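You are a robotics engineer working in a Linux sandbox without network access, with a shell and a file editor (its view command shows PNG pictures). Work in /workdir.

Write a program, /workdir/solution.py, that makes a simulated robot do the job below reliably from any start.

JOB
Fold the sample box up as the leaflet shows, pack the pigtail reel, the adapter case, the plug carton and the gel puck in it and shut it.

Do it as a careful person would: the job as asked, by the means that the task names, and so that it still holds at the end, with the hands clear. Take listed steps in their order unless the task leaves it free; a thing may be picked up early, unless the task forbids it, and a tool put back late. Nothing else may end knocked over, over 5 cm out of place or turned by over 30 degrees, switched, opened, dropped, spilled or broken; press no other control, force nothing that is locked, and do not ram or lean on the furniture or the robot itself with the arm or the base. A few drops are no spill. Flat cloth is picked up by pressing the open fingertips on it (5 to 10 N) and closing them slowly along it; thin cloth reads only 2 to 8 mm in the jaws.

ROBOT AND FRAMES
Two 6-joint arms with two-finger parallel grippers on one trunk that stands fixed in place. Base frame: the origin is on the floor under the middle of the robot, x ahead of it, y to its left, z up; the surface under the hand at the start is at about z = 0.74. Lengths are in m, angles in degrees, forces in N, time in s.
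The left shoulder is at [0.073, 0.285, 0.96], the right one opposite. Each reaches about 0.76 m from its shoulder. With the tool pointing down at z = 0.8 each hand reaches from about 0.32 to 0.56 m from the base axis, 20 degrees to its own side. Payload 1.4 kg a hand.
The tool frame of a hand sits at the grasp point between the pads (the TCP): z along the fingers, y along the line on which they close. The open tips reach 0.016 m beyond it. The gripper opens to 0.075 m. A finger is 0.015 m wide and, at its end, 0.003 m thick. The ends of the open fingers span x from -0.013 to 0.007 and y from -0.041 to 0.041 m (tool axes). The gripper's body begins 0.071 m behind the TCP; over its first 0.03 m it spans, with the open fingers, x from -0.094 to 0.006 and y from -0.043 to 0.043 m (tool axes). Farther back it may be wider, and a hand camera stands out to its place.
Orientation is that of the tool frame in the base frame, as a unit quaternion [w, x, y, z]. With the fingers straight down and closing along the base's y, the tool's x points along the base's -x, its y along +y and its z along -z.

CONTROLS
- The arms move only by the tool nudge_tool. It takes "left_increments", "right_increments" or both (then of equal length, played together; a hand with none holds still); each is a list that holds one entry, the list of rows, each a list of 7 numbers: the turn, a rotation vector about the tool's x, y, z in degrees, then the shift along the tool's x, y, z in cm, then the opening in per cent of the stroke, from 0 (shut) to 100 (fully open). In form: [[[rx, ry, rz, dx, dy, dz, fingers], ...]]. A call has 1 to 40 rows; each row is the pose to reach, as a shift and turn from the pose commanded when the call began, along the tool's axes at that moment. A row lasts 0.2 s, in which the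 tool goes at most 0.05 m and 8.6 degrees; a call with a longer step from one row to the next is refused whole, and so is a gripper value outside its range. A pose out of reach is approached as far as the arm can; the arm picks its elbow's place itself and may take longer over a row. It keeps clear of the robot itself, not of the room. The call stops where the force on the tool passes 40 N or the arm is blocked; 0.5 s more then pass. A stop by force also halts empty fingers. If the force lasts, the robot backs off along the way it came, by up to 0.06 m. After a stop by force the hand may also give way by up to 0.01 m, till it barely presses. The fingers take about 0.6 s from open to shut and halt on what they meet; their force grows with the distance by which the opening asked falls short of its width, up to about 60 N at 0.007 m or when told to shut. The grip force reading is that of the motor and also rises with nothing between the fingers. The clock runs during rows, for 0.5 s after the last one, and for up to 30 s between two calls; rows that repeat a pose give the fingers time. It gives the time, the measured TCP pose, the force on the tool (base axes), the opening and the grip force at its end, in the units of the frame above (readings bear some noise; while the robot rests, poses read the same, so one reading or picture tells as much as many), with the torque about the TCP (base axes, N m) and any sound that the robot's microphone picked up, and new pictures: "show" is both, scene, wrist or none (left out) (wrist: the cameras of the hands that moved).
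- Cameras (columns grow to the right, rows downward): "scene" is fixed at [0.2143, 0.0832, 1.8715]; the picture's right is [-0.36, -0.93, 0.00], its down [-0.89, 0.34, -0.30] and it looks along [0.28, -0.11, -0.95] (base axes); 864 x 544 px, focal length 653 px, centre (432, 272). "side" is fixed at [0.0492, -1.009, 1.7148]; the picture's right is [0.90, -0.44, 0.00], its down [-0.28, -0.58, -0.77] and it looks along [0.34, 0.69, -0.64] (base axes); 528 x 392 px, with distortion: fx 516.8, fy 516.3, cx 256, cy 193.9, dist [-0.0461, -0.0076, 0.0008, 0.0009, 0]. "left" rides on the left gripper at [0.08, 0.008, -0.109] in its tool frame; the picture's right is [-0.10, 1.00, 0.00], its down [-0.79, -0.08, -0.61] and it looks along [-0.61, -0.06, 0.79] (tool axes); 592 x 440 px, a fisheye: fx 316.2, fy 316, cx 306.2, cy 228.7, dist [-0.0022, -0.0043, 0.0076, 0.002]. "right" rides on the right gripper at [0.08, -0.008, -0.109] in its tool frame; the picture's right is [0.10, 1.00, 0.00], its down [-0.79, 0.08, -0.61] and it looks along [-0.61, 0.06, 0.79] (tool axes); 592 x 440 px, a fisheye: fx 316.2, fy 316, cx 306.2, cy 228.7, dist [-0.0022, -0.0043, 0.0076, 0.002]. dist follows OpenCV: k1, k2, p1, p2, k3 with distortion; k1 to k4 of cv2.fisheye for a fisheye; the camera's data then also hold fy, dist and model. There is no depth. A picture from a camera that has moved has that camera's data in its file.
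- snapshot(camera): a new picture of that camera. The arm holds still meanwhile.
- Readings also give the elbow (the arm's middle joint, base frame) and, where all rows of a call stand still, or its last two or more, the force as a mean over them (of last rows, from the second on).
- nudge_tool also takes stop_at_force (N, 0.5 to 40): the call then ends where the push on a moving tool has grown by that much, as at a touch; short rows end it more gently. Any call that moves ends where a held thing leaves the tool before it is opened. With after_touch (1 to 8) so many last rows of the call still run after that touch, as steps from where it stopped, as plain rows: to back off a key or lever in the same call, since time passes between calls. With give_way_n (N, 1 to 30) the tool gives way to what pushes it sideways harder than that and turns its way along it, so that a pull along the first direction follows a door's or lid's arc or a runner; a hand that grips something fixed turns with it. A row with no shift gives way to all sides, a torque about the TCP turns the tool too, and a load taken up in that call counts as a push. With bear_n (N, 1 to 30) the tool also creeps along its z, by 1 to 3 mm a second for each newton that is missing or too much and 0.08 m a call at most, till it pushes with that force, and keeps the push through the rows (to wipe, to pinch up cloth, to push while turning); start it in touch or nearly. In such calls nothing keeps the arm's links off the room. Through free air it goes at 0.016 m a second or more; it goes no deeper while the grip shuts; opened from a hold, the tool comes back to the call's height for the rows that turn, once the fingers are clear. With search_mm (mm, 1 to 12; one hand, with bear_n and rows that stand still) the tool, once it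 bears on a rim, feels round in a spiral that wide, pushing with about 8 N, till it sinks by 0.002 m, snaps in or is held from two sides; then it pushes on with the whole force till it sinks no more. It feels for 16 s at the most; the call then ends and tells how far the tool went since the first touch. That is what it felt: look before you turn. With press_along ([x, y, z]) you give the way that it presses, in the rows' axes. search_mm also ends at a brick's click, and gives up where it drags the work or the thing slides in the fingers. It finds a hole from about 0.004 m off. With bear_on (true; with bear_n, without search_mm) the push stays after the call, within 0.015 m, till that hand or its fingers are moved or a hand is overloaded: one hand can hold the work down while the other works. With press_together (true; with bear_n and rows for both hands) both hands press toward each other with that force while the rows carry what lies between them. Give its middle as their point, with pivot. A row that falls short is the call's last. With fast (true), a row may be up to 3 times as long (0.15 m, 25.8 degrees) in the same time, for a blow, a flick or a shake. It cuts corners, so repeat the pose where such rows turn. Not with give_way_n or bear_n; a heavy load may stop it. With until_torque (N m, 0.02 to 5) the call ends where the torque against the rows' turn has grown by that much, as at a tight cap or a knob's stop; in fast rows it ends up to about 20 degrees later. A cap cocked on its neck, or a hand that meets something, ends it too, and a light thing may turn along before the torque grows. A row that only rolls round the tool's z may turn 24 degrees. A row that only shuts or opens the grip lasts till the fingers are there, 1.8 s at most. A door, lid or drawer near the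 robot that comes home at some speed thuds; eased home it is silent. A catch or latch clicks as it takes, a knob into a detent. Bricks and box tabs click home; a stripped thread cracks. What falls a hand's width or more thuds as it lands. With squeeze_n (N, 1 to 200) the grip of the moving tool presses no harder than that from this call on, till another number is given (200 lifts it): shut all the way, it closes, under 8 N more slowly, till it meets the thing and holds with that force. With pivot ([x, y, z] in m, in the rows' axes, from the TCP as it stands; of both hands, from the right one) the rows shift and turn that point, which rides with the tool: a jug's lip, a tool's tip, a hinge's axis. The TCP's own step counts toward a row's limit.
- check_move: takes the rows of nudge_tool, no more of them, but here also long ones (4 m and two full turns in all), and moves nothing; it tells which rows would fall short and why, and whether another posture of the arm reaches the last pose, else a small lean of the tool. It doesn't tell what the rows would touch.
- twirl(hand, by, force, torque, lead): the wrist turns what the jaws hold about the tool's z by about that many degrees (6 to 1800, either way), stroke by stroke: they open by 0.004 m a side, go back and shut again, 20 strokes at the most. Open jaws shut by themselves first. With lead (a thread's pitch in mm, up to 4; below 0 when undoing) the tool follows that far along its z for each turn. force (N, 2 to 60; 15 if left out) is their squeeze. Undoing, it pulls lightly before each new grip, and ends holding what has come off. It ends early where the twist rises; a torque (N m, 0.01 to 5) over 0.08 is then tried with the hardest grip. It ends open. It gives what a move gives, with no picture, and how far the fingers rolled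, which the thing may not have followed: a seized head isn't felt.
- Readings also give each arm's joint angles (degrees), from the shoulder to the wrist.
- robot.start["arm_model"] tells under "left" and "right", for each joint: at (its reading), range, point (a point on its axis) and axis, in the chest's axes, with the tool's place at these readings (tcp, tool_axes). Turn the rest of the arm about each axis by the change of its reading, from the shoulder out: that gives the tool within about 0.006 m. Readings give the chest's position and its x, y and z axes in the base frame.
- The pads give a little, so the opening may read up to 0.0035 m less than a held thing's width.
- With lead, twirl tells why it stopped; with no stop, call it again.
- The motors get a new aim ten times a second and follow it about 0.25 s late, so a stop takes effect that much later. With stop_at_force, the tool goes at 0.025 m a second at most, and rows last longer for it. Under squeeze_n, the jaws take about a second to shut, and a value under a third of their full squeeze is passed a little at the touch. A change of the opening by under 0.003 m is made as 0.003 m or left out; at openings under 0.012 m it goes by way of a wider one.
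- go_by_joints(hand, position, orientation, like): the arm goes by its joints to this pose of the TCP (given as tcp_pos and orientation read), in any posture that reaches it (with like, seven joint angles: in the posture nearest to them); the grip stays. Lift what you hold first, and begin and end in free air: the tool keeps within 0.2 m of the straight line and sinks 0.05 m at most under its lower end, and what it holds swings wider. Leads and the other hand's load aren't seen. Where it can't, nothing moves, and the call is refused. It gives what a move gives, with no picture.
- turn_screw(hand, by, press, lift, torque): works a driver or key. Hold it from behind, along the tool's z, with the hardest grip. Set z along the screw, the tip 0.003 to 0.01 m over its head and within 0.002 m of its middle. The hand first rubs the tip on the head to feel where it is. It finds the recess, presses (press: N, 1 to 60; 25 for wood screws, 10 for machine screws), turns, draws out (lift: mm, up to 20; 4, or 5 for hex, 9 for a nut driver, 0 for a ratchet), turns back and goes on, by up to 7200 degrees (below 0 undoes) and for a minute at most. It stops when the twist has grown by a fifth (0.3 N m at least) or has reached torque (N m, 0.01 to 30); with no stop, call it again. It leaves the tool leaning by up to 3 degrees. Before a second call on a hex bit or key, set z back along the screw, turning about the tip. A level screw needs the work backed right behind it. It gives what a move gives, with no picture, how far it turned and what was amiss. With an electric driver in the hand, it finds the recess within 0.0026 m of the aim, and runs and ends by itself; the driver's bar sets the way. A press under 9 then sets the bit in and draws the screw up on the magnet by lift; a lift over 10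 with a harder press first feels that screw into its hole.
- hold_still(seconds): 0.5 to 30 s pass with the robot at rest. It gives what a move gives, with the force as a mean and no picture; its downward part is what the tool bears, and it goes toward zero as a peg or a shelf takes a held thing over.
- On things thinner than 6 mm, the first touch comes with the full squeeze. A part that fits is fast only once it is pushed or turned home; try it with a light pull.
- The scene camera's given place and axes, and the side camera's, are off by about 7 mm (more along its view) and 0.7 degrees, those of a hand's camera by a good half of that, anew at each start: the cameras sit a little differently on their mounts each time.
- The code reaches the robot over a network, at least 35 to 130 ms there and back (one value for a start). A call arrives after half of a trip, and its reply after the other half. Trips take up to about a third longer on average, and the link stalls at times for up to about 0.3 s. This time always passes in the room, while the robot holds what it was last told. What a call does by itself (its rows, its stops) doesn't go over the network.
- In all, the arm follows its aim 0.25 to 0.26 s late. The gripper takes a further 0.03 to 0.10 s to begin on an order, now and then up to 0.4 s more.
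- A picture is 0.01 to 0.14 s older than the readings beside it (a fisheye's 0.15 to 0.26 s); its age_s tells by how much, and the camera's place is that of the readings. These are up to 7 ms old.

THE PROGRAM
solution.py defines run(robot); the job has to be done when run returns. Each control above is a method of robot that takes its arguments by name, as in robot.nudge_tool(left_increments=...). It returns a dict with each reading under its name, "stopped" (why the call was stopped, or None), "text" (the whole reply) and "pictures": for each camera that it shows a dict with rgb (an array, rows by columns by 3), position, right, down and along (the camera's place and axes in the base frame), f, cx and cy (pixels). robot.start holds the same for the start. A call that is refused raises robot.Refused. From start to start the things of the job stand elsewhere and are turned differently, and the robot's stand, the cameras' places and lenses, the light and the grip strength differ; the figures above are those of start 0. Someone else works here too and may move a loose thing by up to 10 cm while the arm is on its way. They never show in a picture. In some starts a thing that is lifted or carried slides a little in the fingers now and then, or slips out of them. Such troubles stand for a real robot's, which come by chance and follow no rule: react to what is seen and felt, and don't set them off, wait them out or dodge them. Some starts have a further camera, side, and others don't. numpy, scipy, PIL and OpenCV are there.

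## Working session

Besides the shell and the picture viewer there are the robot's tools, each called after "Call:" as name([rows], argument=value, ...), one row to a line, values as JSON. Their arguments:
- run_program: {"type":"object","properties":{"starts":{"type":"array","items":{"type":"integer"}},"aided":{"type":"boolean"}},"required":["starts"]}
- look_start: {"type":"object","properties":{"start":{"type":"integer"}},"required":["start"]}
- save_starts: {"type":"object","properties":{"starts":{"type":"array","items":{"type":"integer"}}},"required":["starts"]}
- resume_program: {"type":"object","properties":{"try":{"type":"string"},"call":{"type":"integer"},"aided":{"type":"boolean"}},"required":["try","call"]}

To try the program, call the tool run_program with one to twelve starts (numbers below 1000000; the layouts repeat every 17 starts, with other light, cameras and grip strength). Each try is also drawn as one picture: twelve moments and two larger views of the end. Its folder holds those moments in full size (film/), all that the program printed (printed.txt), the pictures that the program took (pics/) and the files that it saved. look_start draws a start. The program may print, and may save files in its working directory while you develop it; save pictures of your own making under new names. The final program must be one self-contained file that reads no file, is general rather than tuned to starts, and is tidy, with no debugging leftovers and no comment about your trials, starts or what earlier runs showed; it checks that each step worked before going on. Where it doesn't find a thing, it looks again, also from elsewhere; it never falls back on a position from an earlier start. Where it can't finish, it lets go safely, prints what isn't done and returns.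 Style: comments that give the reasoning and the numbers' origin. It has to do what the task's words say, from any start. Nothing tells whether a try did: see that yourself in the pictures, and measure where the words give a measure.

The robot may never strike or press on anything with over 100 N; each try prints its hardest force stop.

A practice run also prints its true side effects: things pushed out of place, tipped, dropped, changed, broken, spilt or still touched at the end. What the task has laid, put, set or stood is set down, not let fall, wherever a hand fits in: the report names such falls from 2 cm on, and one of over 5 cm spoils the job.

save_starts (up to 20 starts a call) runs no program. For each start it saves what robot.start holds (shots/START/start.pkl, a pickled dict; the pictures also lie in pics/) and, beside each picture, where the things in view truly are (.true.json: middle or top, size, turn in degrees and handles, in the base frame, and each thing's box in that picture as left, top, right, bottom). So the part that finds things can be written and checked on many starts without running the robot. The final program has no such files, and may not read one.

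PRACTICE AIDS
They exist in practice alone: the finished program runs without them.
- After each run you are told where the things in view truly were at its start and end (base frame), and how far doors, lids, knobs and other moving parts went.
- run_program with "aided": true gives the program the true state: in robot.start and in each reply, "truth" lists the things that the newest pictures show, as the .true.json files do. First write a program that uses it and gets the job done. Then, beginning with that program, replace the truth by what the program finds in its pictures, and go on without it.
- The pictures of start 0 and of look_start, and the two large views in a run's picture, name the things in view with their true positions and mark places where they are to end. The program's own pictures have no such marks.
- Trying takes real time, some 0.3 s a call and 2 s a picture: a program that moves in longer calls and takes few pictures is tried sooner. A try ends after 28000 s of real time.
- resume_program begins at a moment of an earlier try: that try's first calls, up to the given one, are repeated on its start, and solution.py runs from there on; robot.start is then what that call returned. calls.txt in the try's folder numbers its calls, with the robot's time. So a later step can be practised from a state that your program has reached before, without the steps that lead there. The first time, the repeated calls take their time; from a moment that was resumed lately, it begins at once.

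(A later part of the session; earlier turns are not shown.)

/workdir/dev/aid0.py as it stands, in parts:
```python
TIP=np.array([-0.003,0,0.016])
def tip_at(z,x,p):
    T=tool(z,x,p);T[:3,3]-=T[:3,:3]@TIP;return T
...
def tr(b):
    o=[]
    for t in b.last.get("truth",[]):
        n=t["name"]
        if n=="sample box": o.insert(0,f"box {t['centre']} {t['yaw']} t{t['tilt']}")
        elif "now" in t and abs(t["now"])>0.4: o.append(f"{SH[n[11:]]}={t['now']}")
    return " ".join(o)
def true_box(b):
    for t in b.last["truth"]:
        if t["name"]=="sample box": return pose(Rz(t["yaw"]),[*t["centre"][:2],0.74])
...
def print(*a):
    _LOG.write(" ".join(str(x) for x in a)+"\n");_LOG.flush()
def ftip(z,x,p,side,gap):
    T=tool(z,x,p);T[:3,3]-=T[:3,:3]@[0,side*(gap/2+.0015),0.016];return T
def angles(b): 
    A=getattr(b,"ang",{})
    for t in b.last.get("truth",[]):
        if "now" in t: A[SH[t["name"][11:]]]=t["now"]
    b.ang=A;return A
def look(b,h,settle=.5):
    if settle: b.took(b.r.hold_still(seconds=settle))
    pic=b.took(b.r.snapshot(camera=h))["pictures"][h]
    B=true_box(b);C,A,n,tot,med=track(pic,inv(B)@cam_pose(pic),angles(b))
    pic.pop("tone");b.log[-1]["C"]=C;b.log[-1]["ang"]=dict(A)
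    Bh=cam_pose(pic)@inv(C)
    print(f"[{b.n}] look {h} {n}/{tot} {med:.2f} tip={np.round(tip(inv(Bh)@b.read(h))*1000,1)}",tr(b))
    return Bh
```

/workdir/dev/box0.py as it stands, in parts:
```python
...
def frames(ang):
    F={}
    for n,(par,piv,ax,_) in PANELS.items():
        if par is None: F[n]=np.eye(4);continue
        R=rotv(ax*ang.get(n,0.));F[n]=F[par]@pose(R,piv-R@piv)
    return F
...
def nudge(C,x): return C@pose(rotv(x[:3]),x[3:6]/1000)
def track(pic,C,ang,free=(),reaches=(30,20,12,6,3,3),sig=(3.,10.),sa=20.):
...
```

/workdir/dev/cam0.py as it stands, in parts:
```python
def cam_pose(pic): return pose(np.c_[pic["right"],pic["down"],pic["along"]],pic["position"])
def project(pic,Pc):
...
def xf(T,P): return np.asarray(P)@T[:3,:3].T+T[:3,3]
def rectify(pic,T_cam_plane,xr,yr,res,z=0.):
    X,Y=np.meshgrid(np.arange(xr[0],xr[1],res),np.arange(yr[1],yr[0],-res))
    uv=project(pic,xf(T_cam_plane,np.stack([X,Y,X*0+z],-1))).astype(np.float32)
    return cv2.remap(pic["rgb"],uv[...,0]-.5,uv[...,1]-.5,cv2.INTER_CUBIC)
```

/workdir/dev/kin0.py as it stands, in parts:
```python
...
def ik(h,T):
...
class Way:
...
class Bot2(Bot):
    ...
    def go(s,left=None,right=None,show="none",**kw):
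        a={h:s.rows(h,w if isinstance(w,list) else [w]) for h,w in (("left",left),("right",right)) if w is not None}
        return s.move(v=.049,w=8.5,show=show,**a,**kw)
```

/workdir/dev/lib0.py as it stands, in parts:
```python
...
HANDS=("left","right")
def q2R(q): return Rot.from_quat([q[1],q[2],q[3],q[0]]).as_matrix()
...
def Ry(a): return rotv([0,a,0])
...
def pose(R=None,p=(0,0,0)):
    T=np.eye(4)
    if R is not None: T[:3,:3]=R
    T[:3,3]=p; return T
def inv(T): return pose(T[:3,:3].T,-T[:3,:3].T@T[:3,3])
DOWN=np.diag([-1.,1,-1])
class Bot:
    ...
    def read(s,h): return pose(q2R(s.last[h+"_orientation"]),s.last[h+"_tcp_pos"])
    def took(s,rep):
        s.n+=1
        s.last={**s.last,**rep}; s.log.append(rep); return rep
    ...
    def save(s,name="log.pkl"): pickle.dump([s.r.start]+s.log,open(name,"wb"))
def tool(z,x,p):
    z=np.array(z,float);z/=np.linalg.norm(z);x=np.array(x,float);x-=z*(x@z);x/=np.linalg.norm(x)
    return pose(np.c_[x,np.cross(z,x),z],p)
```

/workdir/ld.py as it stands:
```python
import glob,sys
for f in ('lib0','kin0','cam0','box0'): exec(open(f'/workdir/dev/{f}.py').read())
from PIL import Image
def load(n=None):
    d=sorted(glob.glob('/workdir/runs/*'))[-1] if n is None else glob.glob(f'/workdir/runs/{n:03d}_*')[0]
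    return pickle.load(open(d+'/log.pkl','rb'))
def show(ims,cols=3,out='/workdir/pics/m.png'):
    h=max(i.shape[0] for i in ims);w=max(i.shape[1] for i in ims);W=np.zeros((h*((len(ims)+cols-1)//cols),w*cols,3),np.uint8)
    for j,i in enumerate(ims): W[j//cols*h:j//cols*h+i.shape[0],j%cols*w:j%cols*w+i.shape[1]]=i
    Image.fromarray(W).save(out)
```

View /workdir/pics/m.png

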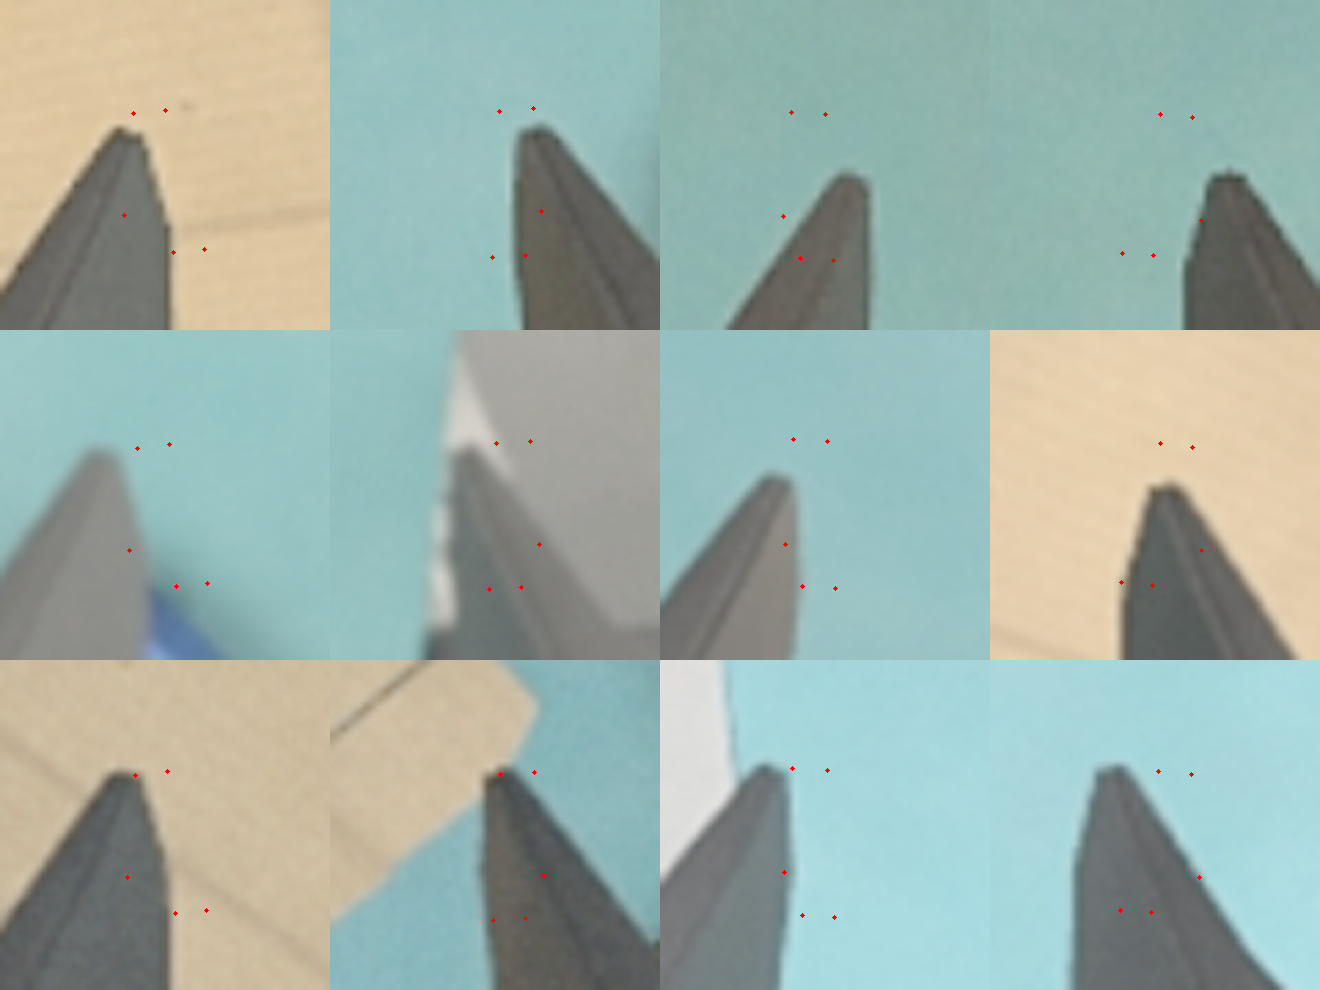

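```bash
cd /workdir; cat > dev/e9.py <<'E'
def run(robot):
    b=Bot2(robot)
    L=pose(DOWN,[.44,.06,1.0]); 
    b.go(left=Way(L,100))
    c=(L@[.08,.008,-.109,1])[:3]
    p=c+[0.0,-.0,-.15]
    for x in ([0,0,1],[-1,0,1],[-1,0,0]):
        for g in (100,0):
            T=tool([0,1,0],x,p);print(ik("right",T))
            b.go(right=Way(T,g,wait=4));b.took(robot.hold_still(seconds=.6))
            b.took(robot.snapshot(camera="left"));b.took(robot.snapshot(camera="right"))
    for g in (80,60,40,20,0):
        b.go(left=Way(L,g,wait=4));b.took(robot.snapshot(camera="left"))
    b.save()
E
python3 - <<'E'
exec(open('/workdir/ld.py').read())
L=pose(DOWN,[.44,.06,1.0]);print(ik('left',L))
c=(L@[.08,.008,-.109,1])[:3];p=c+[0.0,-.0,-.15]
for x in ([0,0,1],[-1,0,1],[-1,0,0],[1,0,0]): print(ik("right",tool([0,1,0],x,p)))
for x in ([0,0,1],[-1,0,1],[-1,0,0],[1,0,0]): print(ik("right",tool([0.3,1,0],x,p)))
E
```

```text
(array([ 29.5115,  59.0297,  13.76  , 107.2103,  90.    ,  29.5115]), np.float64(-28.59600918653371))
(array([ 33.9011,  43.3189, 130.4329, -83.7518,  33.9011, 180.    ]), np.float64(-62.0))
(array([ 31.3354,  42.9828, 123.9998, -76.9826,  31.3354, 135.    ]), np.float64(-17.0))
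(array([ 30.3723,  38.1161, 121.4572, -69.5732,  30.3723,  90.    ]), np.float64(18.42676989719577))
(array([ 38.2204,  29.4865, 140.4511, -79.9376,  38.2204, -90.    ]), np.float64(8.062410432992777))
(array([ 39.5989,  40.7946, 139.0195, -89.814 ,  56.2981, 180.    ]), np.float64(-62.0))
(array([ 35.3914,  39.0909, 135.0673, -84.1581,  52.0906, 136.234 ]), np.float64(-18.234022771928977))
(array([ 33.657 ,  32.6153, 133.4371, -76.0524,  50.3562,  90.    ]), np.float64(11.947562883203204))
(array([ 46.4902,  27.2706, 145.5623, -82.8328,  63.1894, -90.    ]), np.float64(5.167161639634259))
```

```bash
cd /workdir; cat > dev/e9.py <<'E'
def run(robot):
    b=Bot2(robot)
    L=pose(Ry(-12)@DOWN,[.45,.06,.99]); print(ik("left",L))
    b.go(left=Way(L,100))
    c=(L@[.08,.008,-.109,1])[:3]
    p=c+[0.03,-.01,-.15]
    for x in ([-1,0,0],[-1,0,-1],[0,0,-1]):
        for g in (100,0):
            T=tool([0.1,1,0],x,p);print(ik("right",T))
            b.go(right=Way(T,g,wait=4));b.took(robot.hold_still(seconds=.6))
            b.took(robot.snapshot(camera="left"));b.took(robot.snapshot(camera="right"))
    for g in (80,60,40,20,0):
        b.go(left=Way(L,g,wait=4));b.took(robot.snapshot(camera="left"))
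    b.save()
E
python3 - <<'E'
exec(open('/workdir/ld.py').read())
L=pose(Ry(-12)@DOWN,[.45,.06,.99]);print(ik('left',L))
c=(L@[.08,.008,-.109,1])[:3];p=c+[0.03,-.01,-.15];print(c,p)
for x in ([-1,0,0],[-1,0,-1],[0,0,-1]): print(ik("right",tool([0.1,1,0],x,p)))
E
./mk e9
```

```text
(array([31.0625, 50.184 , 28.8156, 90.6812, 96.1584, 30.5059]), np.float64(-2.6812066770763465))
[0.3491 0.068  1.08  ] [0.3791 0.058  0.93  ]
(array([ 28.5021,  43.2359, 122.3225, -75.5584,  34.2127,  90.    ]), np.float64(12.441644697773143))
(array([ 29.5915,  35.7597, 125.6131, -71.3728,  35.3021,  44.8575]), np.float64(16.627183706704812))
(array([ 32.4588,  29.9924, 132.0692, -72.0615,  38.1693,   0.    ]), np.float64(15.93847575845841))
```

Call:
run_program(starts=[8], aided=true)

```text
start 8: the program ran to its end; ended at 38 s after 35 calls; force stops 0; side effects: none; picture: runs/014_start8/film.png
truly, at the start (base frame, m): sample box middle [0.405, -0.031, 0.741], turned -89.0 degrees; pigtail reel middle [0.48, 0.312, 0.75], turned 4.0 degrees; sample box inside top [0.406, -0.031, 0.743], turned -89.0 degrees; adapter case middle [0.579, -0.227, 0.75], turned -121.0 degrees; plug carton middle [0.269, 0.209, 0.749], turned -17.0 degrees; gel puck middle [0.45, -0.275, 0.749], turned 174.0 degrees; sample box left front ear middle [0.302, 0.082, 0.741], turned to -0.0 degrees (shut 90.0, open 0.0); sample box left side middle [0.403, 0.083, 0.741], turned to 0.0 degrees (shut 90.0, open 0.0); sample box front wall middle [0.305, -0.032, 0.741], turned to -0.0 degrees (shut 90.0, open 0.0); sample box wall top middle [0.279, -0.032, 0.741], turned to -0.0 degrees (shut 90.0, open 0.0); sample box inner wall middle [0.254, -0.032, 0.741], turned to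 0.0 degrees (shut 90.0, open 0.0); sample box left back ear middle [0.502, 0.084, 0.741], turned to 0.0 degrees (shut 90.0, open 0.0); sample box back wall middle [0.504, -0.03, 0.741], turned to -0.0 degrees (shut 90.0, open 0.0); sample box right front ear middle [0.304, -0.146, 0.741], turned to -0.0 degrees (shut 90.0, open 0.0); sample box left lid wing middle [0.6, 0.076, 0.741], turned to 0.0 degrees (shut 90.0, open 0.0); sample box right side middle [0.406, -0.145, 0.741], turned to 0.0 degrees (shut 90.0, open 0.0)
truly, at the end (base frame, m): sample box middle [0.405, -0.031, 0.741], turned -89.0 degrees; pigtail reel middle [0.48, 0.312, 0.75], turned 4.0 degrees; sample box inside top [0.406, -0.031, 0.743], turned -89.0 degrees; adapter case middle [0.579, -0.227, 0.75], turned -121.0 degrees; plug carton middle [0.269, 0.209, 0.749], turned -17.0 degrees; gel puck middle [0.45, -0.275, 0.749], turned 174.0 degrees; sample box left side middle [0.403, 0.083, 0.741], turned to 0.0 degrees (shut 90.0, open 0.0); sample box left front ear middle [0.302, 0.082, 0.741], turned to -0.0 degrees (shut 90.0, open 0.0); sample box front wall middle [0.305, -0.032, 0.741], turned to -0.0 degrees (shut 90.0, open 0.0); sample box left back ear middle [0.502, 0.084, 0.741], turned to 0.0 degrees (shut 90.0, open 0.0); sample box wall top middle [0.279, -0.032, 0.741], turned to -0.0 degrees (shut 90.0, open 0.0); sample box back wall middle [0.504, -0.03, 0.741], turned to -0.0 degrees (shut 90.0, open 0.0); sample box inner wall middle [0.254, -0.032, 0.741], turned to 0.0 degrees (shut 90.0, open 0.0); sample box right side middle [0.406, -0.145, 0.741], turned to 0.0 degrees (shut 90.0, open 0.0); sample box right front ear middle [0.304, -0.146, 0.741], turned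 to -0.0 degrees (shut 90.0, open 0.0); sample box left lid wing middle [0.6, 0.076, 0.741], turned to 0.0 degrees (shut 90.0, open 0.0)
truly, parts that move: sample box left front ear turns from 90 (shut) to 0 (open) degrees: -0 at the start, -0 to -0 on the way, -0 at the end; sample box left side turns from 90 (shut) to 0 (open) degrees: 0 at the start, 0 to 0 on the way, 0 at the end; sample box front wall turns from 90 (shut) to 0 (open) degrees: -0 at the start, -0 to -0 on the way, -0 at the end; sample box wall top turns from 90 (shut) to 0 (open) degrees: -0 at the start, -0 to -0 on the way, -0 at the end; sample box inner wall turns from 90 (shut) to 0 (open) degrees: 0 at the start, 0 to 0 on the way, 0 at the end; sample box left back ear turns from 90 (shut) to 0 (open) degrees: 0 at the start, 0 to 0 on the way, 0 at the end; sample box back wall turns from 90 (shut) to 0 (open) degrees: -0 at the start, -0 to -0 on the way, -0 at the end; sample box right front ear turns from 90 (shut) to 0 (open) degrees: -0 at the start, -0 to -0 on the way, -0 at the end
```

```bash
cd /workdir; ./lg | cut -c1-150; cat > t8.py <<'E'
exec(open('ld.py').read())
L=load();ims=[]
for r in L[1:]:
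    if 'left' in r.get('pictures',{}): ims.append(np.clip(255*(r['pictures']['left']['rgb']/255.)**.6,0,255).astype(np.uint8))
show(ims[:6],3)
E
python3 t8.py
```

```text
(array([31.0625, 50.184 , 28.8156, 90.6812, 96.1584, 30.5059]), np.float64(-2.6812066770763465))
UNREACHABLE left [31.0625 50.184  28.8156 90.6812 96.1584 30.5059] -2.681206677076375
(array([ 28.5021,  43.2359, 122.3225, -75.5584,  34.2127,  90.    ]), np.float64(12.441644697773143))
(array([ 28.5021,  43.2359, 122.3225, -75.5584,  34.2127,  90.    ]), np.float64(12.441644697773143))
(array([ 29.5915,  35.7597, 125.6131, -71.3728,  35.3021,  44.8575]), np.float64(16.627183706704812))
(array([ 29.5915,  35.7597, 125.6131, -71.3728,  35.3021,  44.8575]), np.float64(16.627183706704812))
(array([ 32.4588,  29.9924, 132.0692, -72.0615,  38.1693,   0.    ]), np.float64(15.93847575845841))
(array([ 32.4588,  29.9924, 132.0692, -72.0615,  38.1693,   0.    ]), np.float64(15.93847575845841))
UNREACHABLE left [31.0625 50.184  28.8156 90.6812 96.1584 30.5059] -2.6812066770763465
UNREACHABLE left [31.0625 50.184  28.8156 90.6812 96.1584 30.5059] -2.6812066770763465
UNREACHABLE left [31.0625 50.184  28.8156 90.6812 96.1584 30.5059] -2.6812066770763465
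UNREACHABLE left [31.0625 50.184  28.8156 90.6812 96.1584 30.5059] -2.6812066770763465
UNREACHABLE left [31.0625 50.184  28.8156 90.6812 96.1584 30.5059] -2.6812066770763465
```

View /workdir/pics/m.png

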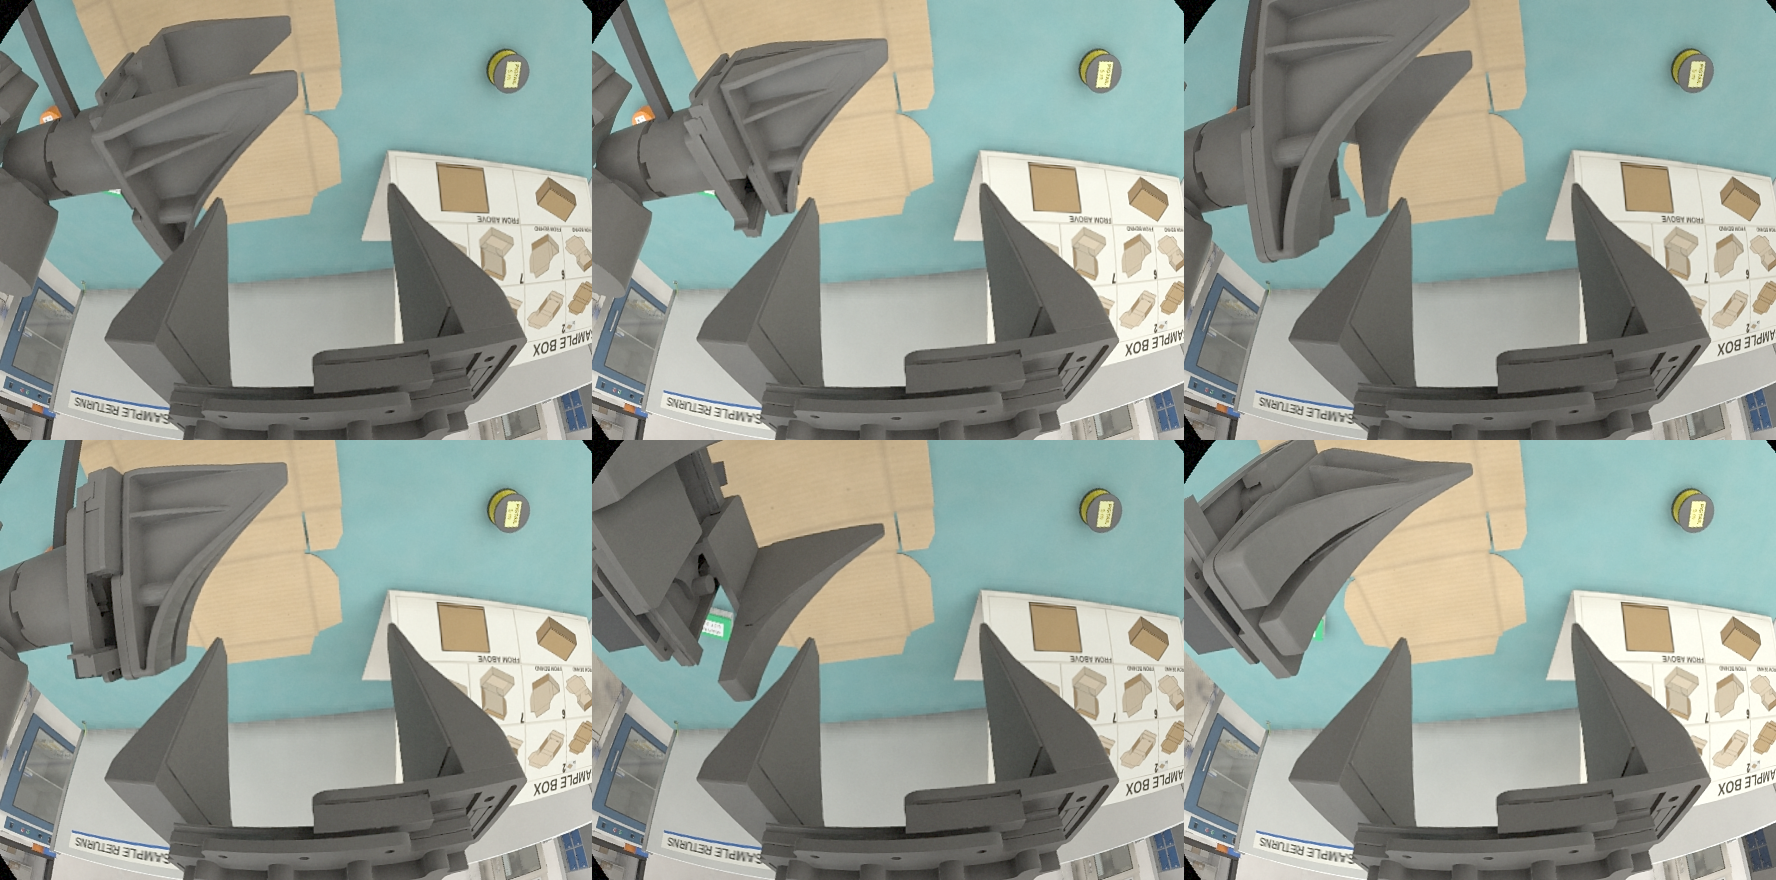

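```bash
cd /workdir; cat > t8.py <<'E'
exec(open('ld.py').read())
L=load();ims=[];k=0
for r in L[1:]:
    if 'right_tcp_pos' in r: last=r
    if 'left' in r.get('pictures',{}):
        p=r['pictures']['left'];T=pose(q2R(last['right_orientation']),last['right_tcp_pos']);g=last['right_finger_gap']
        C=inv(cam_pose(p))@T;print(k,g,inv(C)[:3,3]);k+=1
        if k in (1,2):
            sd=-np.sign(inv(C)[1,3]) if k==1 else 0
            Pl=pose(np.c_[[0,0,1],[1,0,0],[0,1,0]],[0,sd*g/2,0])
        elif k==6: Pl=pose(np.c_[[0,0,1],[0,1,0],[-1,0,0]],[-0.008,0,0])
        else: continue
        im=rectify(p,C@Pl,(-.11,.03),(-.11,.03) if k<6 else (-.07,.07),.00025)
        im=np.clip(255*(im/255.)**.6,0,255).astype(np.uint8)
        for i in range(0,560,40):
            im[i,::4]=(255,0,0);im[::4,i]=(255,0,0)
            cv2.putText(im,str(i//4-110),(i,12),0,.35,(255,255,0));cv2.putText(im,str((30 if k<6 else 70)-i//4),(0,i),0,.35,(255,255,0))
        ims.append(im)
show(ims,3)
E
python3 t8.py
```

```text
0 0.075 [0.0394 0.1515 0.0087]
1 0.0 [0.0408 0.1506 0.0084]
2 0.075 [-0.0843  0.1384  0.0095]
3 0.0 [-0.0844  0.1384  0.0094]
4 0.075 [-0.1572  0.0383  0.0088]
5 0.0 [-0.1554  0.0367  0.0092]
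6 0.0 [-0.1551  0.0362  0.0091]
7 0.0 [-0.1565  0.0365  0.009 ]
8 0.0 [-0.1539  0.0365  0.0091]
9 0.0 [-0.1539  0.0364  0.009 ]
10 0.0 [-0.1539  0.0363  0.0089]
```

View /workdir/pics/m.png

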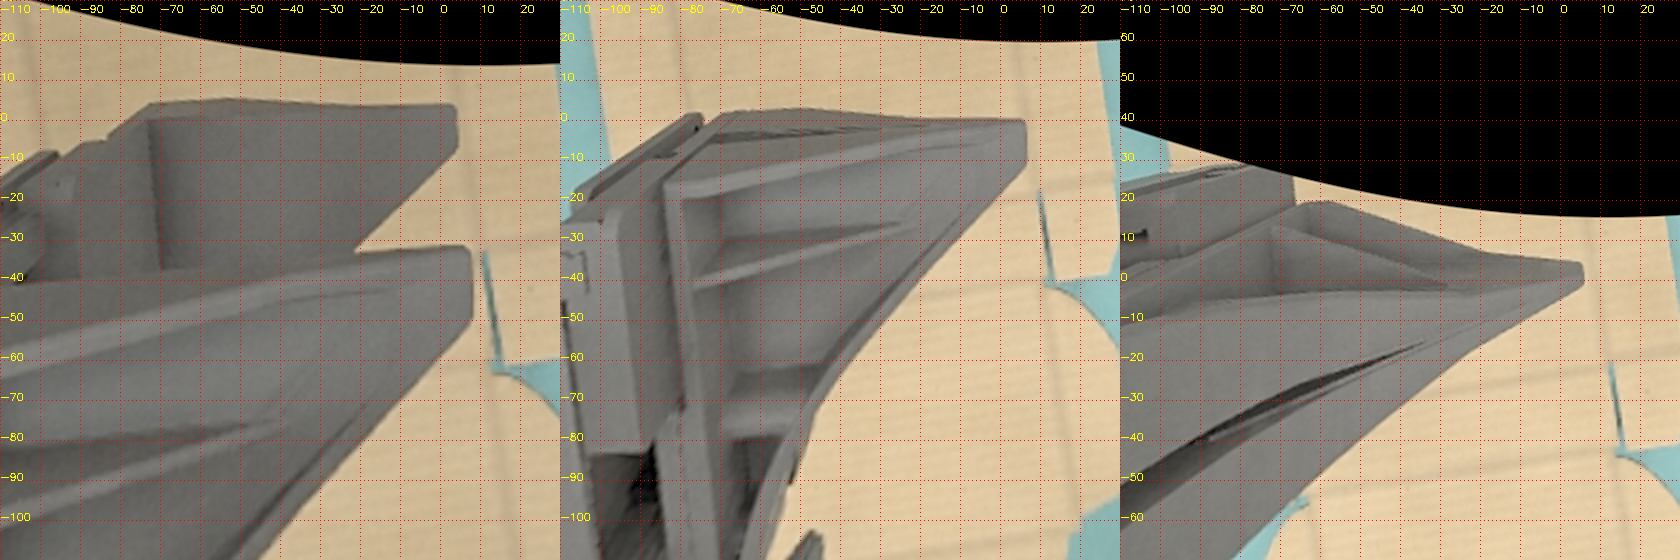

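```bash
cd /workdir; cat > dev/fin0.py <<'E'
FING=dict(x0=7.,z0=16.,t=3.,x1=-5.,fl=1.,b=.14,a=0.)
def finger_rim(gap,F=FING):
    """points on both fingers' outlines as their own camera sees them, and the direction of the outline there"""
    P=[];D=[]
    for s in (-1,1):
        g=gap*500
        v=np.array([[F["x0"]-F["a"]*20,g+F["t"]+F["b"]*20,F["z0"]-20],[F["x0"],g+F["t"],F["z0"]],[F["x0"],g,F["z0"]],[F["x1"],g,F["z0"]],[F["x1"]-20*F["fl"],g,F["z0"]-20]])*[1,s,1]/1000
        for a,b,ts in zip(v,v[1:],(np.linspace(.05,.85,9),(.4,.45,.5,.55,.6),(.3,.5,.7),np.linspace(.15,.9,7))):
            for t in ts: P.append(a+(b-a)*t);D.append((b-a)*s/np.linalg.norm(b-a))
    return np.array(P),np.array(D)
def finger_edges(pic,M,gap):
    """M: camera in tool frame. Pixels of the outline found in the picture, with outward normals"""
    P,D=finger_rim(gap);Mi=inv(M);uv=project(pic,xf(Mi,P));t=project(pic,xf(Mi,P+.001*D))-uv
    nn=np.c_[-t[:,1],t[:,0]]/np.linalg.norm(t,axis=1)[:,None]
    grey=cv2.GaussianBlur(pic["rgb"].astype(np.float32).sum(2),(0,0),.7)
    def at(q,im=grey): q=(q-.5).astype(np.float32);return cv2.remap(im,q[...,0],q[...,1],cv2.INTER_LINEAR)
    sh=np.stack(np.meshgrid(np.arange(-24,25),np.arange(-24,25)),-1).reshape(-1,1,2);lg=np.log(grey+30)
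    sc=np.clip(at(uv+sh+2*nn,lg)-at(uv+sh-2*nn,lg),-.5,.5);n=len(P)//2
    uv=np.r_[uv[:n]+sh[sc[:,:n].sum(1).argmax()],uv[n:]+sh[sc[:,n:].sum(1).argmax()]]
    s=np.arange(-3.5,3.51,.5);w=at(uv[:,None]+nn[:,None]*s[:,None]);g=np.maximum(np.diff(w,axis=1),0)**2
    off=(g*(s[1:]-.25)).sum(1)/(g.sum(1)+1e-9)
    return uv+nn*off[:,None],nn,w[:,-1]>1.3*w[:,0]
def fit_mount(pic,M,gap,obs,F=FING):
    tg,nn,ok=obs;P=finger_rim(gap,F)[0];x=np.zeros(6);W=1/np.array([.3,.3,.3,3,3,3])
    res=lambda x:((project(pic,xf(inv(nudge(M,x)),P))-tg)*nn).sum(1)
    for sc in (20,3,1,.5,.4):
        r=res(x);J=np.array([(res(x+e*.01)-r)/.01 for e in np.eye(6)]).T;w=ok/(1+(r/sc)**2)/.25
        x=x-np.linalg.solve(J.T@(J*w[:,None])+np.diag(W**2),J.T@(w*r)+W**2*x)
    return x,res(x)
E
cat > t9.py <<'E'
exec(open('ld.py').read());exec(open('dev/fin0.py').read())
from scipy.optimize import least_squares
S=[]
for s in range(17):
    st=pickle.load(open(f'shots/{s}/start.pkl','rb'))
    for h in HANDS:
        p=st['pictures'][h];T=pose(q2R(st[h+'_orientation']),st[h+'_tcp_pos']);S.append((p,inv(T)@cam_pose(p),st[h+'_finger_gap']))
L=load(14);G=[]
for r in L[1:]:
    if 'left_tcp_pos' in r: last=r
    if 'left' in r.get('pictures',{}) and last['left_finger_gap']>.025: p=r['pictures']['left'];G.append((p,S[16][1],last['left_finger_gap']))
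G=G[5:]
for it in range(2):
    O=[finger_edges(*s) for s in S]
    names=['x1','fl','b','t']
    def f(v):
        F={**FING,**dict(zip(names,v))};return np.concatenate([fit_mount(*s,o,F)[1]*o[2] for s,o in zip(S,O)])
    r=least_squares(f,[FING[n] for n in names],loss='cauchy',f_scale=.4,diff_step=1e-2,max_nfev=8);FING.update(zip(names,r.x));print(FING,np.median(abs(r.fun)))
X=[]
for s,o in zip(S,O):
    x,r=fit_mount(*s,o);X.append(x);e=xf(inv(nudge(s[1],x)),[.001,0,.016])-xf(inv(s[1]),[.001,0,.016]);print(np.round(x,2),np.round(e*1000,1),o[2].sum(),np.round(np.median(abs(r)),2))
print(np.mean(X,0),np.std(X,0))
print(np.round(np.median([fit_mount(*s,o)[1] for s,o in zip(S,O)],0),2))
for s in G: 
    x=fit_mount(*s,finger_edges(*s))[0];print(s[2],np.round((xf(inv(nudge(s[1],x)),[.001,0,.016])-xf(inv(s[1]),[.001,0,.016]))*1000,1))
E
python3 t9.py
```

```text
{'x0': 7.0, 'z0': 16.0, 't': np.float64(2.6987223709952843), 'x1': np.float64(-4.5665988317926445), 'fl': np.float64(0.8054223695795533), 'b': np.float64(0.1752082090273463), 'a': 0.0} 0.07397675531159514
{'x0': 7.0, 'z0': 16.0, 't': np.float64(2.757852899849255), 'x1': np.float64(-4.249790830635557), 'fl': np.float64(0.8515401486811691), 'b': np.float64(0.17671870159472428), 'a': 0.0} 0.08488577359579352
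[ 0.01 -0.02  0.26 -0.91 -2.15 -2.06] [0.9 2.2 2.1] 48 0.07
[ 0.07  0.05  0.3  -1.42 -2.56 -8.84] [1.2 2.7 8.9] 48 0.07
[-0.   -0.09 -0.52  0.92 -2.02  6.5 ] [-0.6  2.  -6.5] 48 0.08
[ 0.09  0.17  0.13  0.88 -2.16  1.57] [-1.3  2.4 -1.6] 48 0.07
[-0.08  0.08  0.2  -0.65  1.29 -4.65] [ 0.4 -1.5  4.6] 48 0.09
[ 0.01  0.05  0.21  0.57  0.95 -0.15] [-0.8 -0.9  0.2] 48 0.06
[-0.11 -0.03 -0.4   4.64 -0.86  1.22] [-4.5  0.6 -1.2] 45 0.24
[ 0.18  0.13 -0.27  1.47 -3.22  4.03] [-1.8  3.7 -4. ] 48 0.09
[ 0.13 -0.18  0.4  -2.29 -5.37  1.69] [ 2.7  5.7 -1.7] 48 0.09
[ 0.04  0.01 -0.07  0.82 -2.73  2.33] [-0.8  2.8 -2.3] 48 0.05
[-0.06 -0.06 -0.09  2.17 -0.21  2.08] [-2.   0.  -2.1] 48 0.09
[-0.06  0.17 -0.11  4.13  0.79 -3.63] [-4.5 -1.   3.6] 48 0.09
[ 0.06 -0.13  0.02 -2.38 -3.89 -1.2 ] [2.7 4.  1.2] 48 0.08
[ 0.17  0.12 -0.01  1.73 -4.49 -0.43] [-2.1  4.9  0.5] 48 0.12
[ 0.03  0.01  0.32  1.03 -0.37  8.6 ] [-1.1  0.5 -8.6] 48 0.05
[ 0.07  0.18 -0.33  1.23 -1.68 -2.45] [-1.6  1.9  2.5] 48 0.11
[ 0.05  0.08 -0.2   0.13 -2.15  6.71] [-0.3  2.3 -6.7] 48 0.08
[ 0.14 -0.16  0.26 -3.9  -4.9   1.48] [ 4.3  5.2 -1.5] 48 0.08
[ 0.27  0.1   0.35  3.63 -7.65  4.09] [-3.9  8.4 -4.1] 48 0.07
[ 0.1   0.   -0.37 -1.02 -2.31 -3.39] [1.1 2.6 3.4] 48 0.1
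[ 0.03  0.04 -0.12  1.02 -2.47 -0.82] [-1.1  2.5  0.8] 47 0.07
[ 0.05  0.07 -0.16  1.37 -0.14 -2.92] [-1.5  0.3  2.9] 48 0.1
[ 0.16  0.02 -0.13 -0.   -4.04 -4.09] [-0.   4.5  4.1] 48 0.07
[-0.06 -0.02  0.14 -0.14  3.04  2.4 ] [ 0.2 -3.2 -2.4] 48 0.08
[ 0.04 -0.07 -0.22 -0.78 -1.74  5.01] [ 1.   1.8 -5. ] 48 0.08
[-0.07  0.17 -0.32  1.28  2.56 -1.47] [-1.6 -2.8  1.4] 48 0.09
[-0.04  0.1  -0.14  1.92 -0.31  1.41] [-2.1  0.2 -1.4] 48 0.1
[-0.12 -0.11  0.11 -2.3   4.4   2.74] [ 2.6 -4.7 -2.8] 48 0.08
[ 0.   -0.15 -0.4  -3.3  -0.63  5.99] [ 3.8  0.7 -6. ] 44 0.16
[-0.01  0.09 -0.23 -0.56  0.53 -6.59] [ 0.4 -0.5  6.6] 48 0.1
[ 0.16 -0.13 -0.16 -0.55 -4.82 -1.62] [0.9 5.2 1.6] 48 0.09
[ 0.15  0.07  0.04  1.95 -3.88 -1.9 ] [-2.1  4.3  1.9] 48 0.12
[-0.   -0.06 -0.07  1.21 -2.16 -1.69] [-1.   2.1  1.7] 47 0.09
[ 0.06  0.04 -0.09  1.53 -1.1   2.7 ] [-1.6  1.2 -2.7] 48 0.06
[ 0.0425  0.016  -0.0492  0.395  -1.6595  0.3708] [0.0904 0.1017 0.2399 1.9195 2.5033 3.8674]
[ 0.01 -0.01  0.   -0.   -0.01 -0.03 -0.03 -0.03 -0.05 -0.09 -0.06 -0.03  0.01  0.06  0.03  0.01  0.02 -0.    0.   -0.02 -0.09 -0.14 -0.07  0.13 -0.01 -0.02 -0.01  0.   -0.02  0.02  0.05  0.07  0.05
 -0.09 -0.06  0.01  0.09  0.19 -0.09 -0.02 -0.05  0.13  0.05 -0.03  0.01 -0.1   0.    0.22]
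0.075 [-0.3  2.3 -6.7]
0.0601 [-0.3  2.2 -6.6]
0.0449 [-0.3  2.3 -7.1]
0.03 [-0.3  2.3 -7. ]
```

```bash
cd /workdir; sed -i 's/^FING=.*/FING=dict(x0=6.,z0=15.3,t=2.75,x1=-5.,fl=.85,b=.177,a=0.)/' dev/fin0.py
sed -i 's#dev/box0.py dev/aid0.py#dev/box0.py dev/fin0.py dev/aid0.py#' mk; sed -i "s/'box0')/'box0','fin0')/" ld.py
python3 - <<'E'
s=open('/workdir/dev/aid0.py').read()
s=s.replace("TIP=np.array([-0.003,0,0.016])","TIP=np.array([0.001,0,0.016])")
s=s[:s.index("def look(")]+'''def mount(b,h,st=None):
    if not hasattr(b,"M"): b.M={}
    if h not in b.M:
        st=b.r.start;p=st["pictures"][h];M=inv(pose(q2R(st[h+"_orientation"]),st[h+"_tcp_pos"]))@cam_pose(p);g=st[h+"_finger_gap"]
        b.M[h]=nudge(M,fit_mount(p,M,g,finger_edges(p,M,g))[0])
    return b.M[h]
def look(b,h,settle=.5,msg="look",pt=TIP):
    if settle: b.took(b.r.hold_still(seconds=settle))
    pic=b.took(b.r.snapshot(camera=h))["pictures"][h]
    cam=b.read(h)@mount(b,h)
    B=true_box(b);C,A,n,tot,med=track(pic,inv(B)@cam,angles(b))
    pic.pop("tone",0);b.log[-1]["C"]=C;b.log[-1]["ang"]=dict(A)
    Bh=cam@inv(C);T=inv(Bh)@b.read(h)
    print(f"[{b.n}] {msg} {h} {n}/{tot} {med:.2f} tip={np.round(xf(T,pt)*1000,1)} z={np.round(T[:3,2],2)} F={np.round(Bh[:3,:3].T@b.last[h+'_contact_force'],1)}",tr(b))
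    return Bh
'''
s=s.replace("T[:3,:3]@[0,side*(gap/2+.0015),0.016]","T[:3,:3]@[.001,side*gap/2,0.016]")
open('/workdir/dev/aid0.py','w').write(s)
E
cat > dev/e8.py <<'E'
def run(robot):
    b=Bot2(robot); B=true_box(b); Rb=B[:3,:3]
    Lz,Lx=[-.5,0,-1],[0,-1,0]
    n=np.array([.89,.45,0]);t=np.array([.45,-.89,0]);c=np.array([-.1296,-.1218,0]);up=np.array([0,0,1.])
    gap=.045;Bh=B;pt=[.001,gap/2,.016]
    def P(p,f=(0,0,0),tilt=8,**k):
        z=n*np.sin(np.radians(tilt))-up*np.cos(np.radians(tilt))
        return Way(Bh@ftip(z,t,p,1,gap),gap/.075*100,Rb@np.array(f,float),**k)
    L=lambda m:look(b,"left",msg=m,pt=pt)
    b.go(right=Way(B@tip_at(Lz,Lx,[.02,-.04,.04]),0),left=P(c-.012*n+.04*up))
    b.go(right=[Way(B@tip_at(Lz,Lx,[.02,-.04,.003]),v=.01),Way(B@tip_at(Lz,Lx,[.02,-.04,.003]),push=(0,0,-16))],left=P(c-.012*n+.015*up))
    Bh=L("above")
    b.go(left=[P(c-.012*n,-2*up,v=.005)]);Bh=L("touch2")
    b.go(left=[P(c-.012*n,-5*up,v=.005)]);Bh=L("touch5")
    b.go(left=[P(c,1*n-3*up,v=.003)]);Bh=L("slide")
    b.go(left=[P(c,4*n-3*up,v=.003)]);Bh=L("in4")
    b.go(left=[P(c,7*n-2*up,v=.003)]);Bh=L("in7")
    for a in (8,16,24,32,40,48,56):
        F=frames({"lfe":a})["lfe"]
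        b.go(left=P(xf(F,c),F[:3,:3]@(7*n+1.5*up),v=.004));L(f"up {a}")
    b.go(left=P(xf(F,c)-.03*n-.01*up));L("released")
    b.took(robot.hold_still(seconds=10));L(f"  wait")
    b.save()
E
./mk e8
```

```text
(no output)
```

Call:
run_program(starts=[8], aided=true)

```text
start 8: the program ran to its end; ended at 48 s after 46 calls; force stops 0; side effects: wb box is still touched; picture: runs/015_start8/film.png
truly, at the start (base frame, m): sample box middle [0.405, -0.031, 0.741], turned -89.0 degrees; pigtail reel middle [0.48, 0.312, 0.75], turned 4.0 degrees; sample box inside top [0.406, -0.031, 0.743], turned -89.0 degrees; adapter case middle [0.579, -0.227, 0.75], turned -121.0 degrees; plug carton middle [0.269, 0.209, 0.749], turned -17.0 degrees; gel puck middle [0.45, -0.275, 0.749], turned 174.0 degrees; sample box left front ear middle [0.302, 0.082, 0.741], turned to -0.0 degrees (shut 90.0, open 0.0); sample box left side middle [0.403, 0.083, 0.741], turned to 0.0 degrees (shut 90.0, open 0.0); sample box front wall middle [0.305, -0.032, 0.741], turned to -0.0 degrees (shut 90.0, open 0.0); sample box wall top middle [0.279, -0.032, 0.741], turned to -0.0 degrees (shut 90.0, open 0.0); sample box inner wall middle [0.254, -0.032, 0.741], turned to 0.0 degrees (shut 90.0, open 0.0); sample box left back ear middle [0.502, 0.084, 0.741], turned to 0.0 degrees (shut 90.0, open 0.0); sample box back wall middle [0.504, -0.03, 0.741], turned to -0.0 degrees (shut 90.0, open 0.0); sample box right front ear middle [0.304, -0.146, 0.741], turned to -0.0 degrees (shut 90.0, open 0.0); sample box left lid wing middle [0.6, 0.076, 0.741], turned to 0.0 degrees (shut 90.0, open 0.0); sample box right side middle [0.406, -0.145, 0.741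], turned to 0.0 degrees (shut 90.0, open 0.0)
truly, at the end (base frame, m): sample box middle [0.405, -0.031, 0.741], turned -89.0 degrees; pigtail reel middle [0.48, 0.312, 0.75], turned 4.0 degrees; sample box inside top [0.407, -0.031, 0.743], turned -89.0 degrees; adapter case middle [0.579, -0.227, 0.75], turned -121.0 degrees; plug carton middle [0.269, 0.209, 0.749], turned -17.0 degrees; gel puck middle [0.45, -0.275, 0.749], turned 174.0 degrees; sample box left front ear middle [0.304, 0.082, 0.751], turned to 18.2 degrees (shut 90.0, open 0.0); sample box front wall middle [0.306, -0.032, 0.742], turned to 0.0 degrees (shut 90.0, open 0.0); sample box right side middle [0.406, -0.146, 0.742], turned to 0.0 degrees (shut 90.0, open 0.0); sample box wall top middle [0.28, -0.033, 0.742], turned to -0.0 degrees (shut 90.0, open 0.0); sample box right front ear middle [0.304, -0.146, 0.742], turned to 0.0 degrees (shut 90.0, open 0.0); sample box inner wall middle [0.255, -0.033, 0.742], turned to -0.0 degrees (shut 90.0, open 0.0); sample box left side middle [0.404, 0.083, 0.742], turned to 1.0 degrees (shut 90.0, open 0.0); sample box back wall middle [0.504, -0.031, 0.742], turned to 0.0 degrees (shut 90.0, open 0.0); sample box right back ear middle [0.505, -0.144, 0.742], turned to 0.0 degrees (shut 90.0, open 0.0); sample box left back ear middle [0.503, 0.083, 0.742], turned to 0.0 degrees (shut 90.0, open 0.0)
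truly, parts that move: sample box left front ear turns from 90 (shut) to 0 (open) degrees: -0 at the start, -0 to 43 on the way, 18.2 at the end; sample box left side turns from 90 (shut) to 0 (open) degrees: 0 at the start, 0 to 7 on the way, 1 at the end; sample box front wall turns from 90 (shut) to 0 (open) degrees: -0 at the start, -0 to -0 on the way, 0 at the end; sample box wall top turns from 90 (shut) to 0 (open) degrees: -0 at the start, -0 to -0 on the way, -0 at the end; sample box inner wall turns from 90 (shut) to 0 (open) degrees: 0 at the start, 0 to 0 on the way, -0 at the end; sample box left back ear turns from 90 (shut) to 0 (open) degrees: 0 at the start, 0 to 0 on the way, 0 at the end; sample box back wall turns from 90 (shut) to 0 (open) degrees: -0 at the start, -0 to -0 on the way, 0 at the end; sample box right front ear turns from 90 (shut) to 0 (open) degrees: -0 at the start, -0 to -0 on the way, 0 at the end
```

```bash
cd /workdir; ./lg
```

```text
[4] above left 154/290 0.09 tip=[-144.8 -130.1   12. ] z=[ 0.11  0.06 -0.99] F=[0.6 0.2 0.5] box [0.405, -0.031, 0.741] -89.0 t0
[7] touch2 left 148/265 0.08 tip=[-146.4 -134.     0.9] z=[ 0.11  0.05 -0.99] F=[-1.7  1.1  7.8] box [0.405, -0.031, 0.741] -89.0 t0
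[10] touch5 left 148/263 0.07 tip=[-146.3 -133.9    0.9] z=[ 0.11  0.05 -0.99] F=[-0.4 -0.8 13. ] box [0.404, -0.031, 0.741] -89.0 t0
[13] slide left 151/252 0.08 tip=[-146.1 -133.8    0.9] z=[ 0.06  0.01 -1.  ] F=[-4.2 -2.1  9.2] box [0.404, -0.031, 0.741] -89.0 t0
[16] in4 left 151/253 0.07 tip=[-145.9 -133.7    0.9] z=[ 0.06  0.01 -1.  ] F=[-5.8 -2.3  6.9] box [0.404, -0.031, 0.741] -89.0 t0
[19] in7 left 138/271 0.06 tip=[-129.2 -120.7    1.1] z=[ 0.13  0.06 -0.99] F=[-6.  -2.  -0.1] box [0.405, -0.031, 0.741] -89.0 t0
[22] up 8 left 143/274 0.08 tip=[-129.  -120.6    6.5] z=[ 0.13  0.06 -0.99] F=[-6.7 -3.4 -1.1] box [0.405, -0.031, 0.741] -89.0 t0 lfe=4.7 ls=1.5
[25] up 16 left 155/283 0.10 tip=[-128.3 -119.6   14.7] z=[ 0.13  0.06 -0.99] F=[-6.  -3.9 -0.3] box [0.405, -0.031, 0.741] -89.0 t0 lfe=11.8 ls=3.9
[28] up 24 left 160/288 0.09 tip=[-127.8 -118.7   19.4] z=[ 0.13  0.06 -0.99] F=[-5.9 -4.  -0.5] box [0.405, -0.031, 0.741] -89.0 t0 lfe=16.2 ls=5.0
[31] up 32 left 176/301 0.09 tip=[-126.9 -117.    24.9] z=[ 0.13  0.06 -0.99] F=[-5.7 -4.3 -0.1] box [0.405, -0.031, 0.741] -89.0 t0 lfe=22.0 ls=6.0
[34] up 40 left 184/307 0.11 tip=[-126.3 -115.1   29.3] z=[ 0.13  0.06 -0.99] F=[-5.5 -3.8  0. ] box [0.405, -0.031, 0.741] -89.0 t0 lfe=26.9 ls=6.2
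[37] up 48 left 179/303 0.11 tip=[-125.1 -110.8   36.7] z=[ 0.14  0.05 -0.99] F=[-5.2 -3.4  0.8] box [0.405, -0.031, 0.741] -89.0 t0 lfe=36.0 ls=6.9
[40] up 56 left 189/318 0.11 tip=[-124.6 -106.8   41.3] z=[ 0.14  0.05 -0.99] F=[-5.2 -4.1  2.6] box [0.405, -0.031, 0.741] -89.0 t0 lfe=43.0 ls=7.0
[43] released left 154/291 0.09 tip=[-153.  -125.3   28.9] z=[ 0.14  0.05 -0.99] F=[0.7 1.3 0.3] box [0.405, -0.031, 0.741] -89.0 t0 lfe=18.2 ls=1.0
[46]   wait left 156/290 0.09 tip=[-153.6 -125.3   28.9] z=[ 0.14  0.05 -0.99] F=[ 0.4  0.7 -0.5] box [0.405, -0.031, 0.741] -89.0 t0 lfe=18.2 ls=1.0
```

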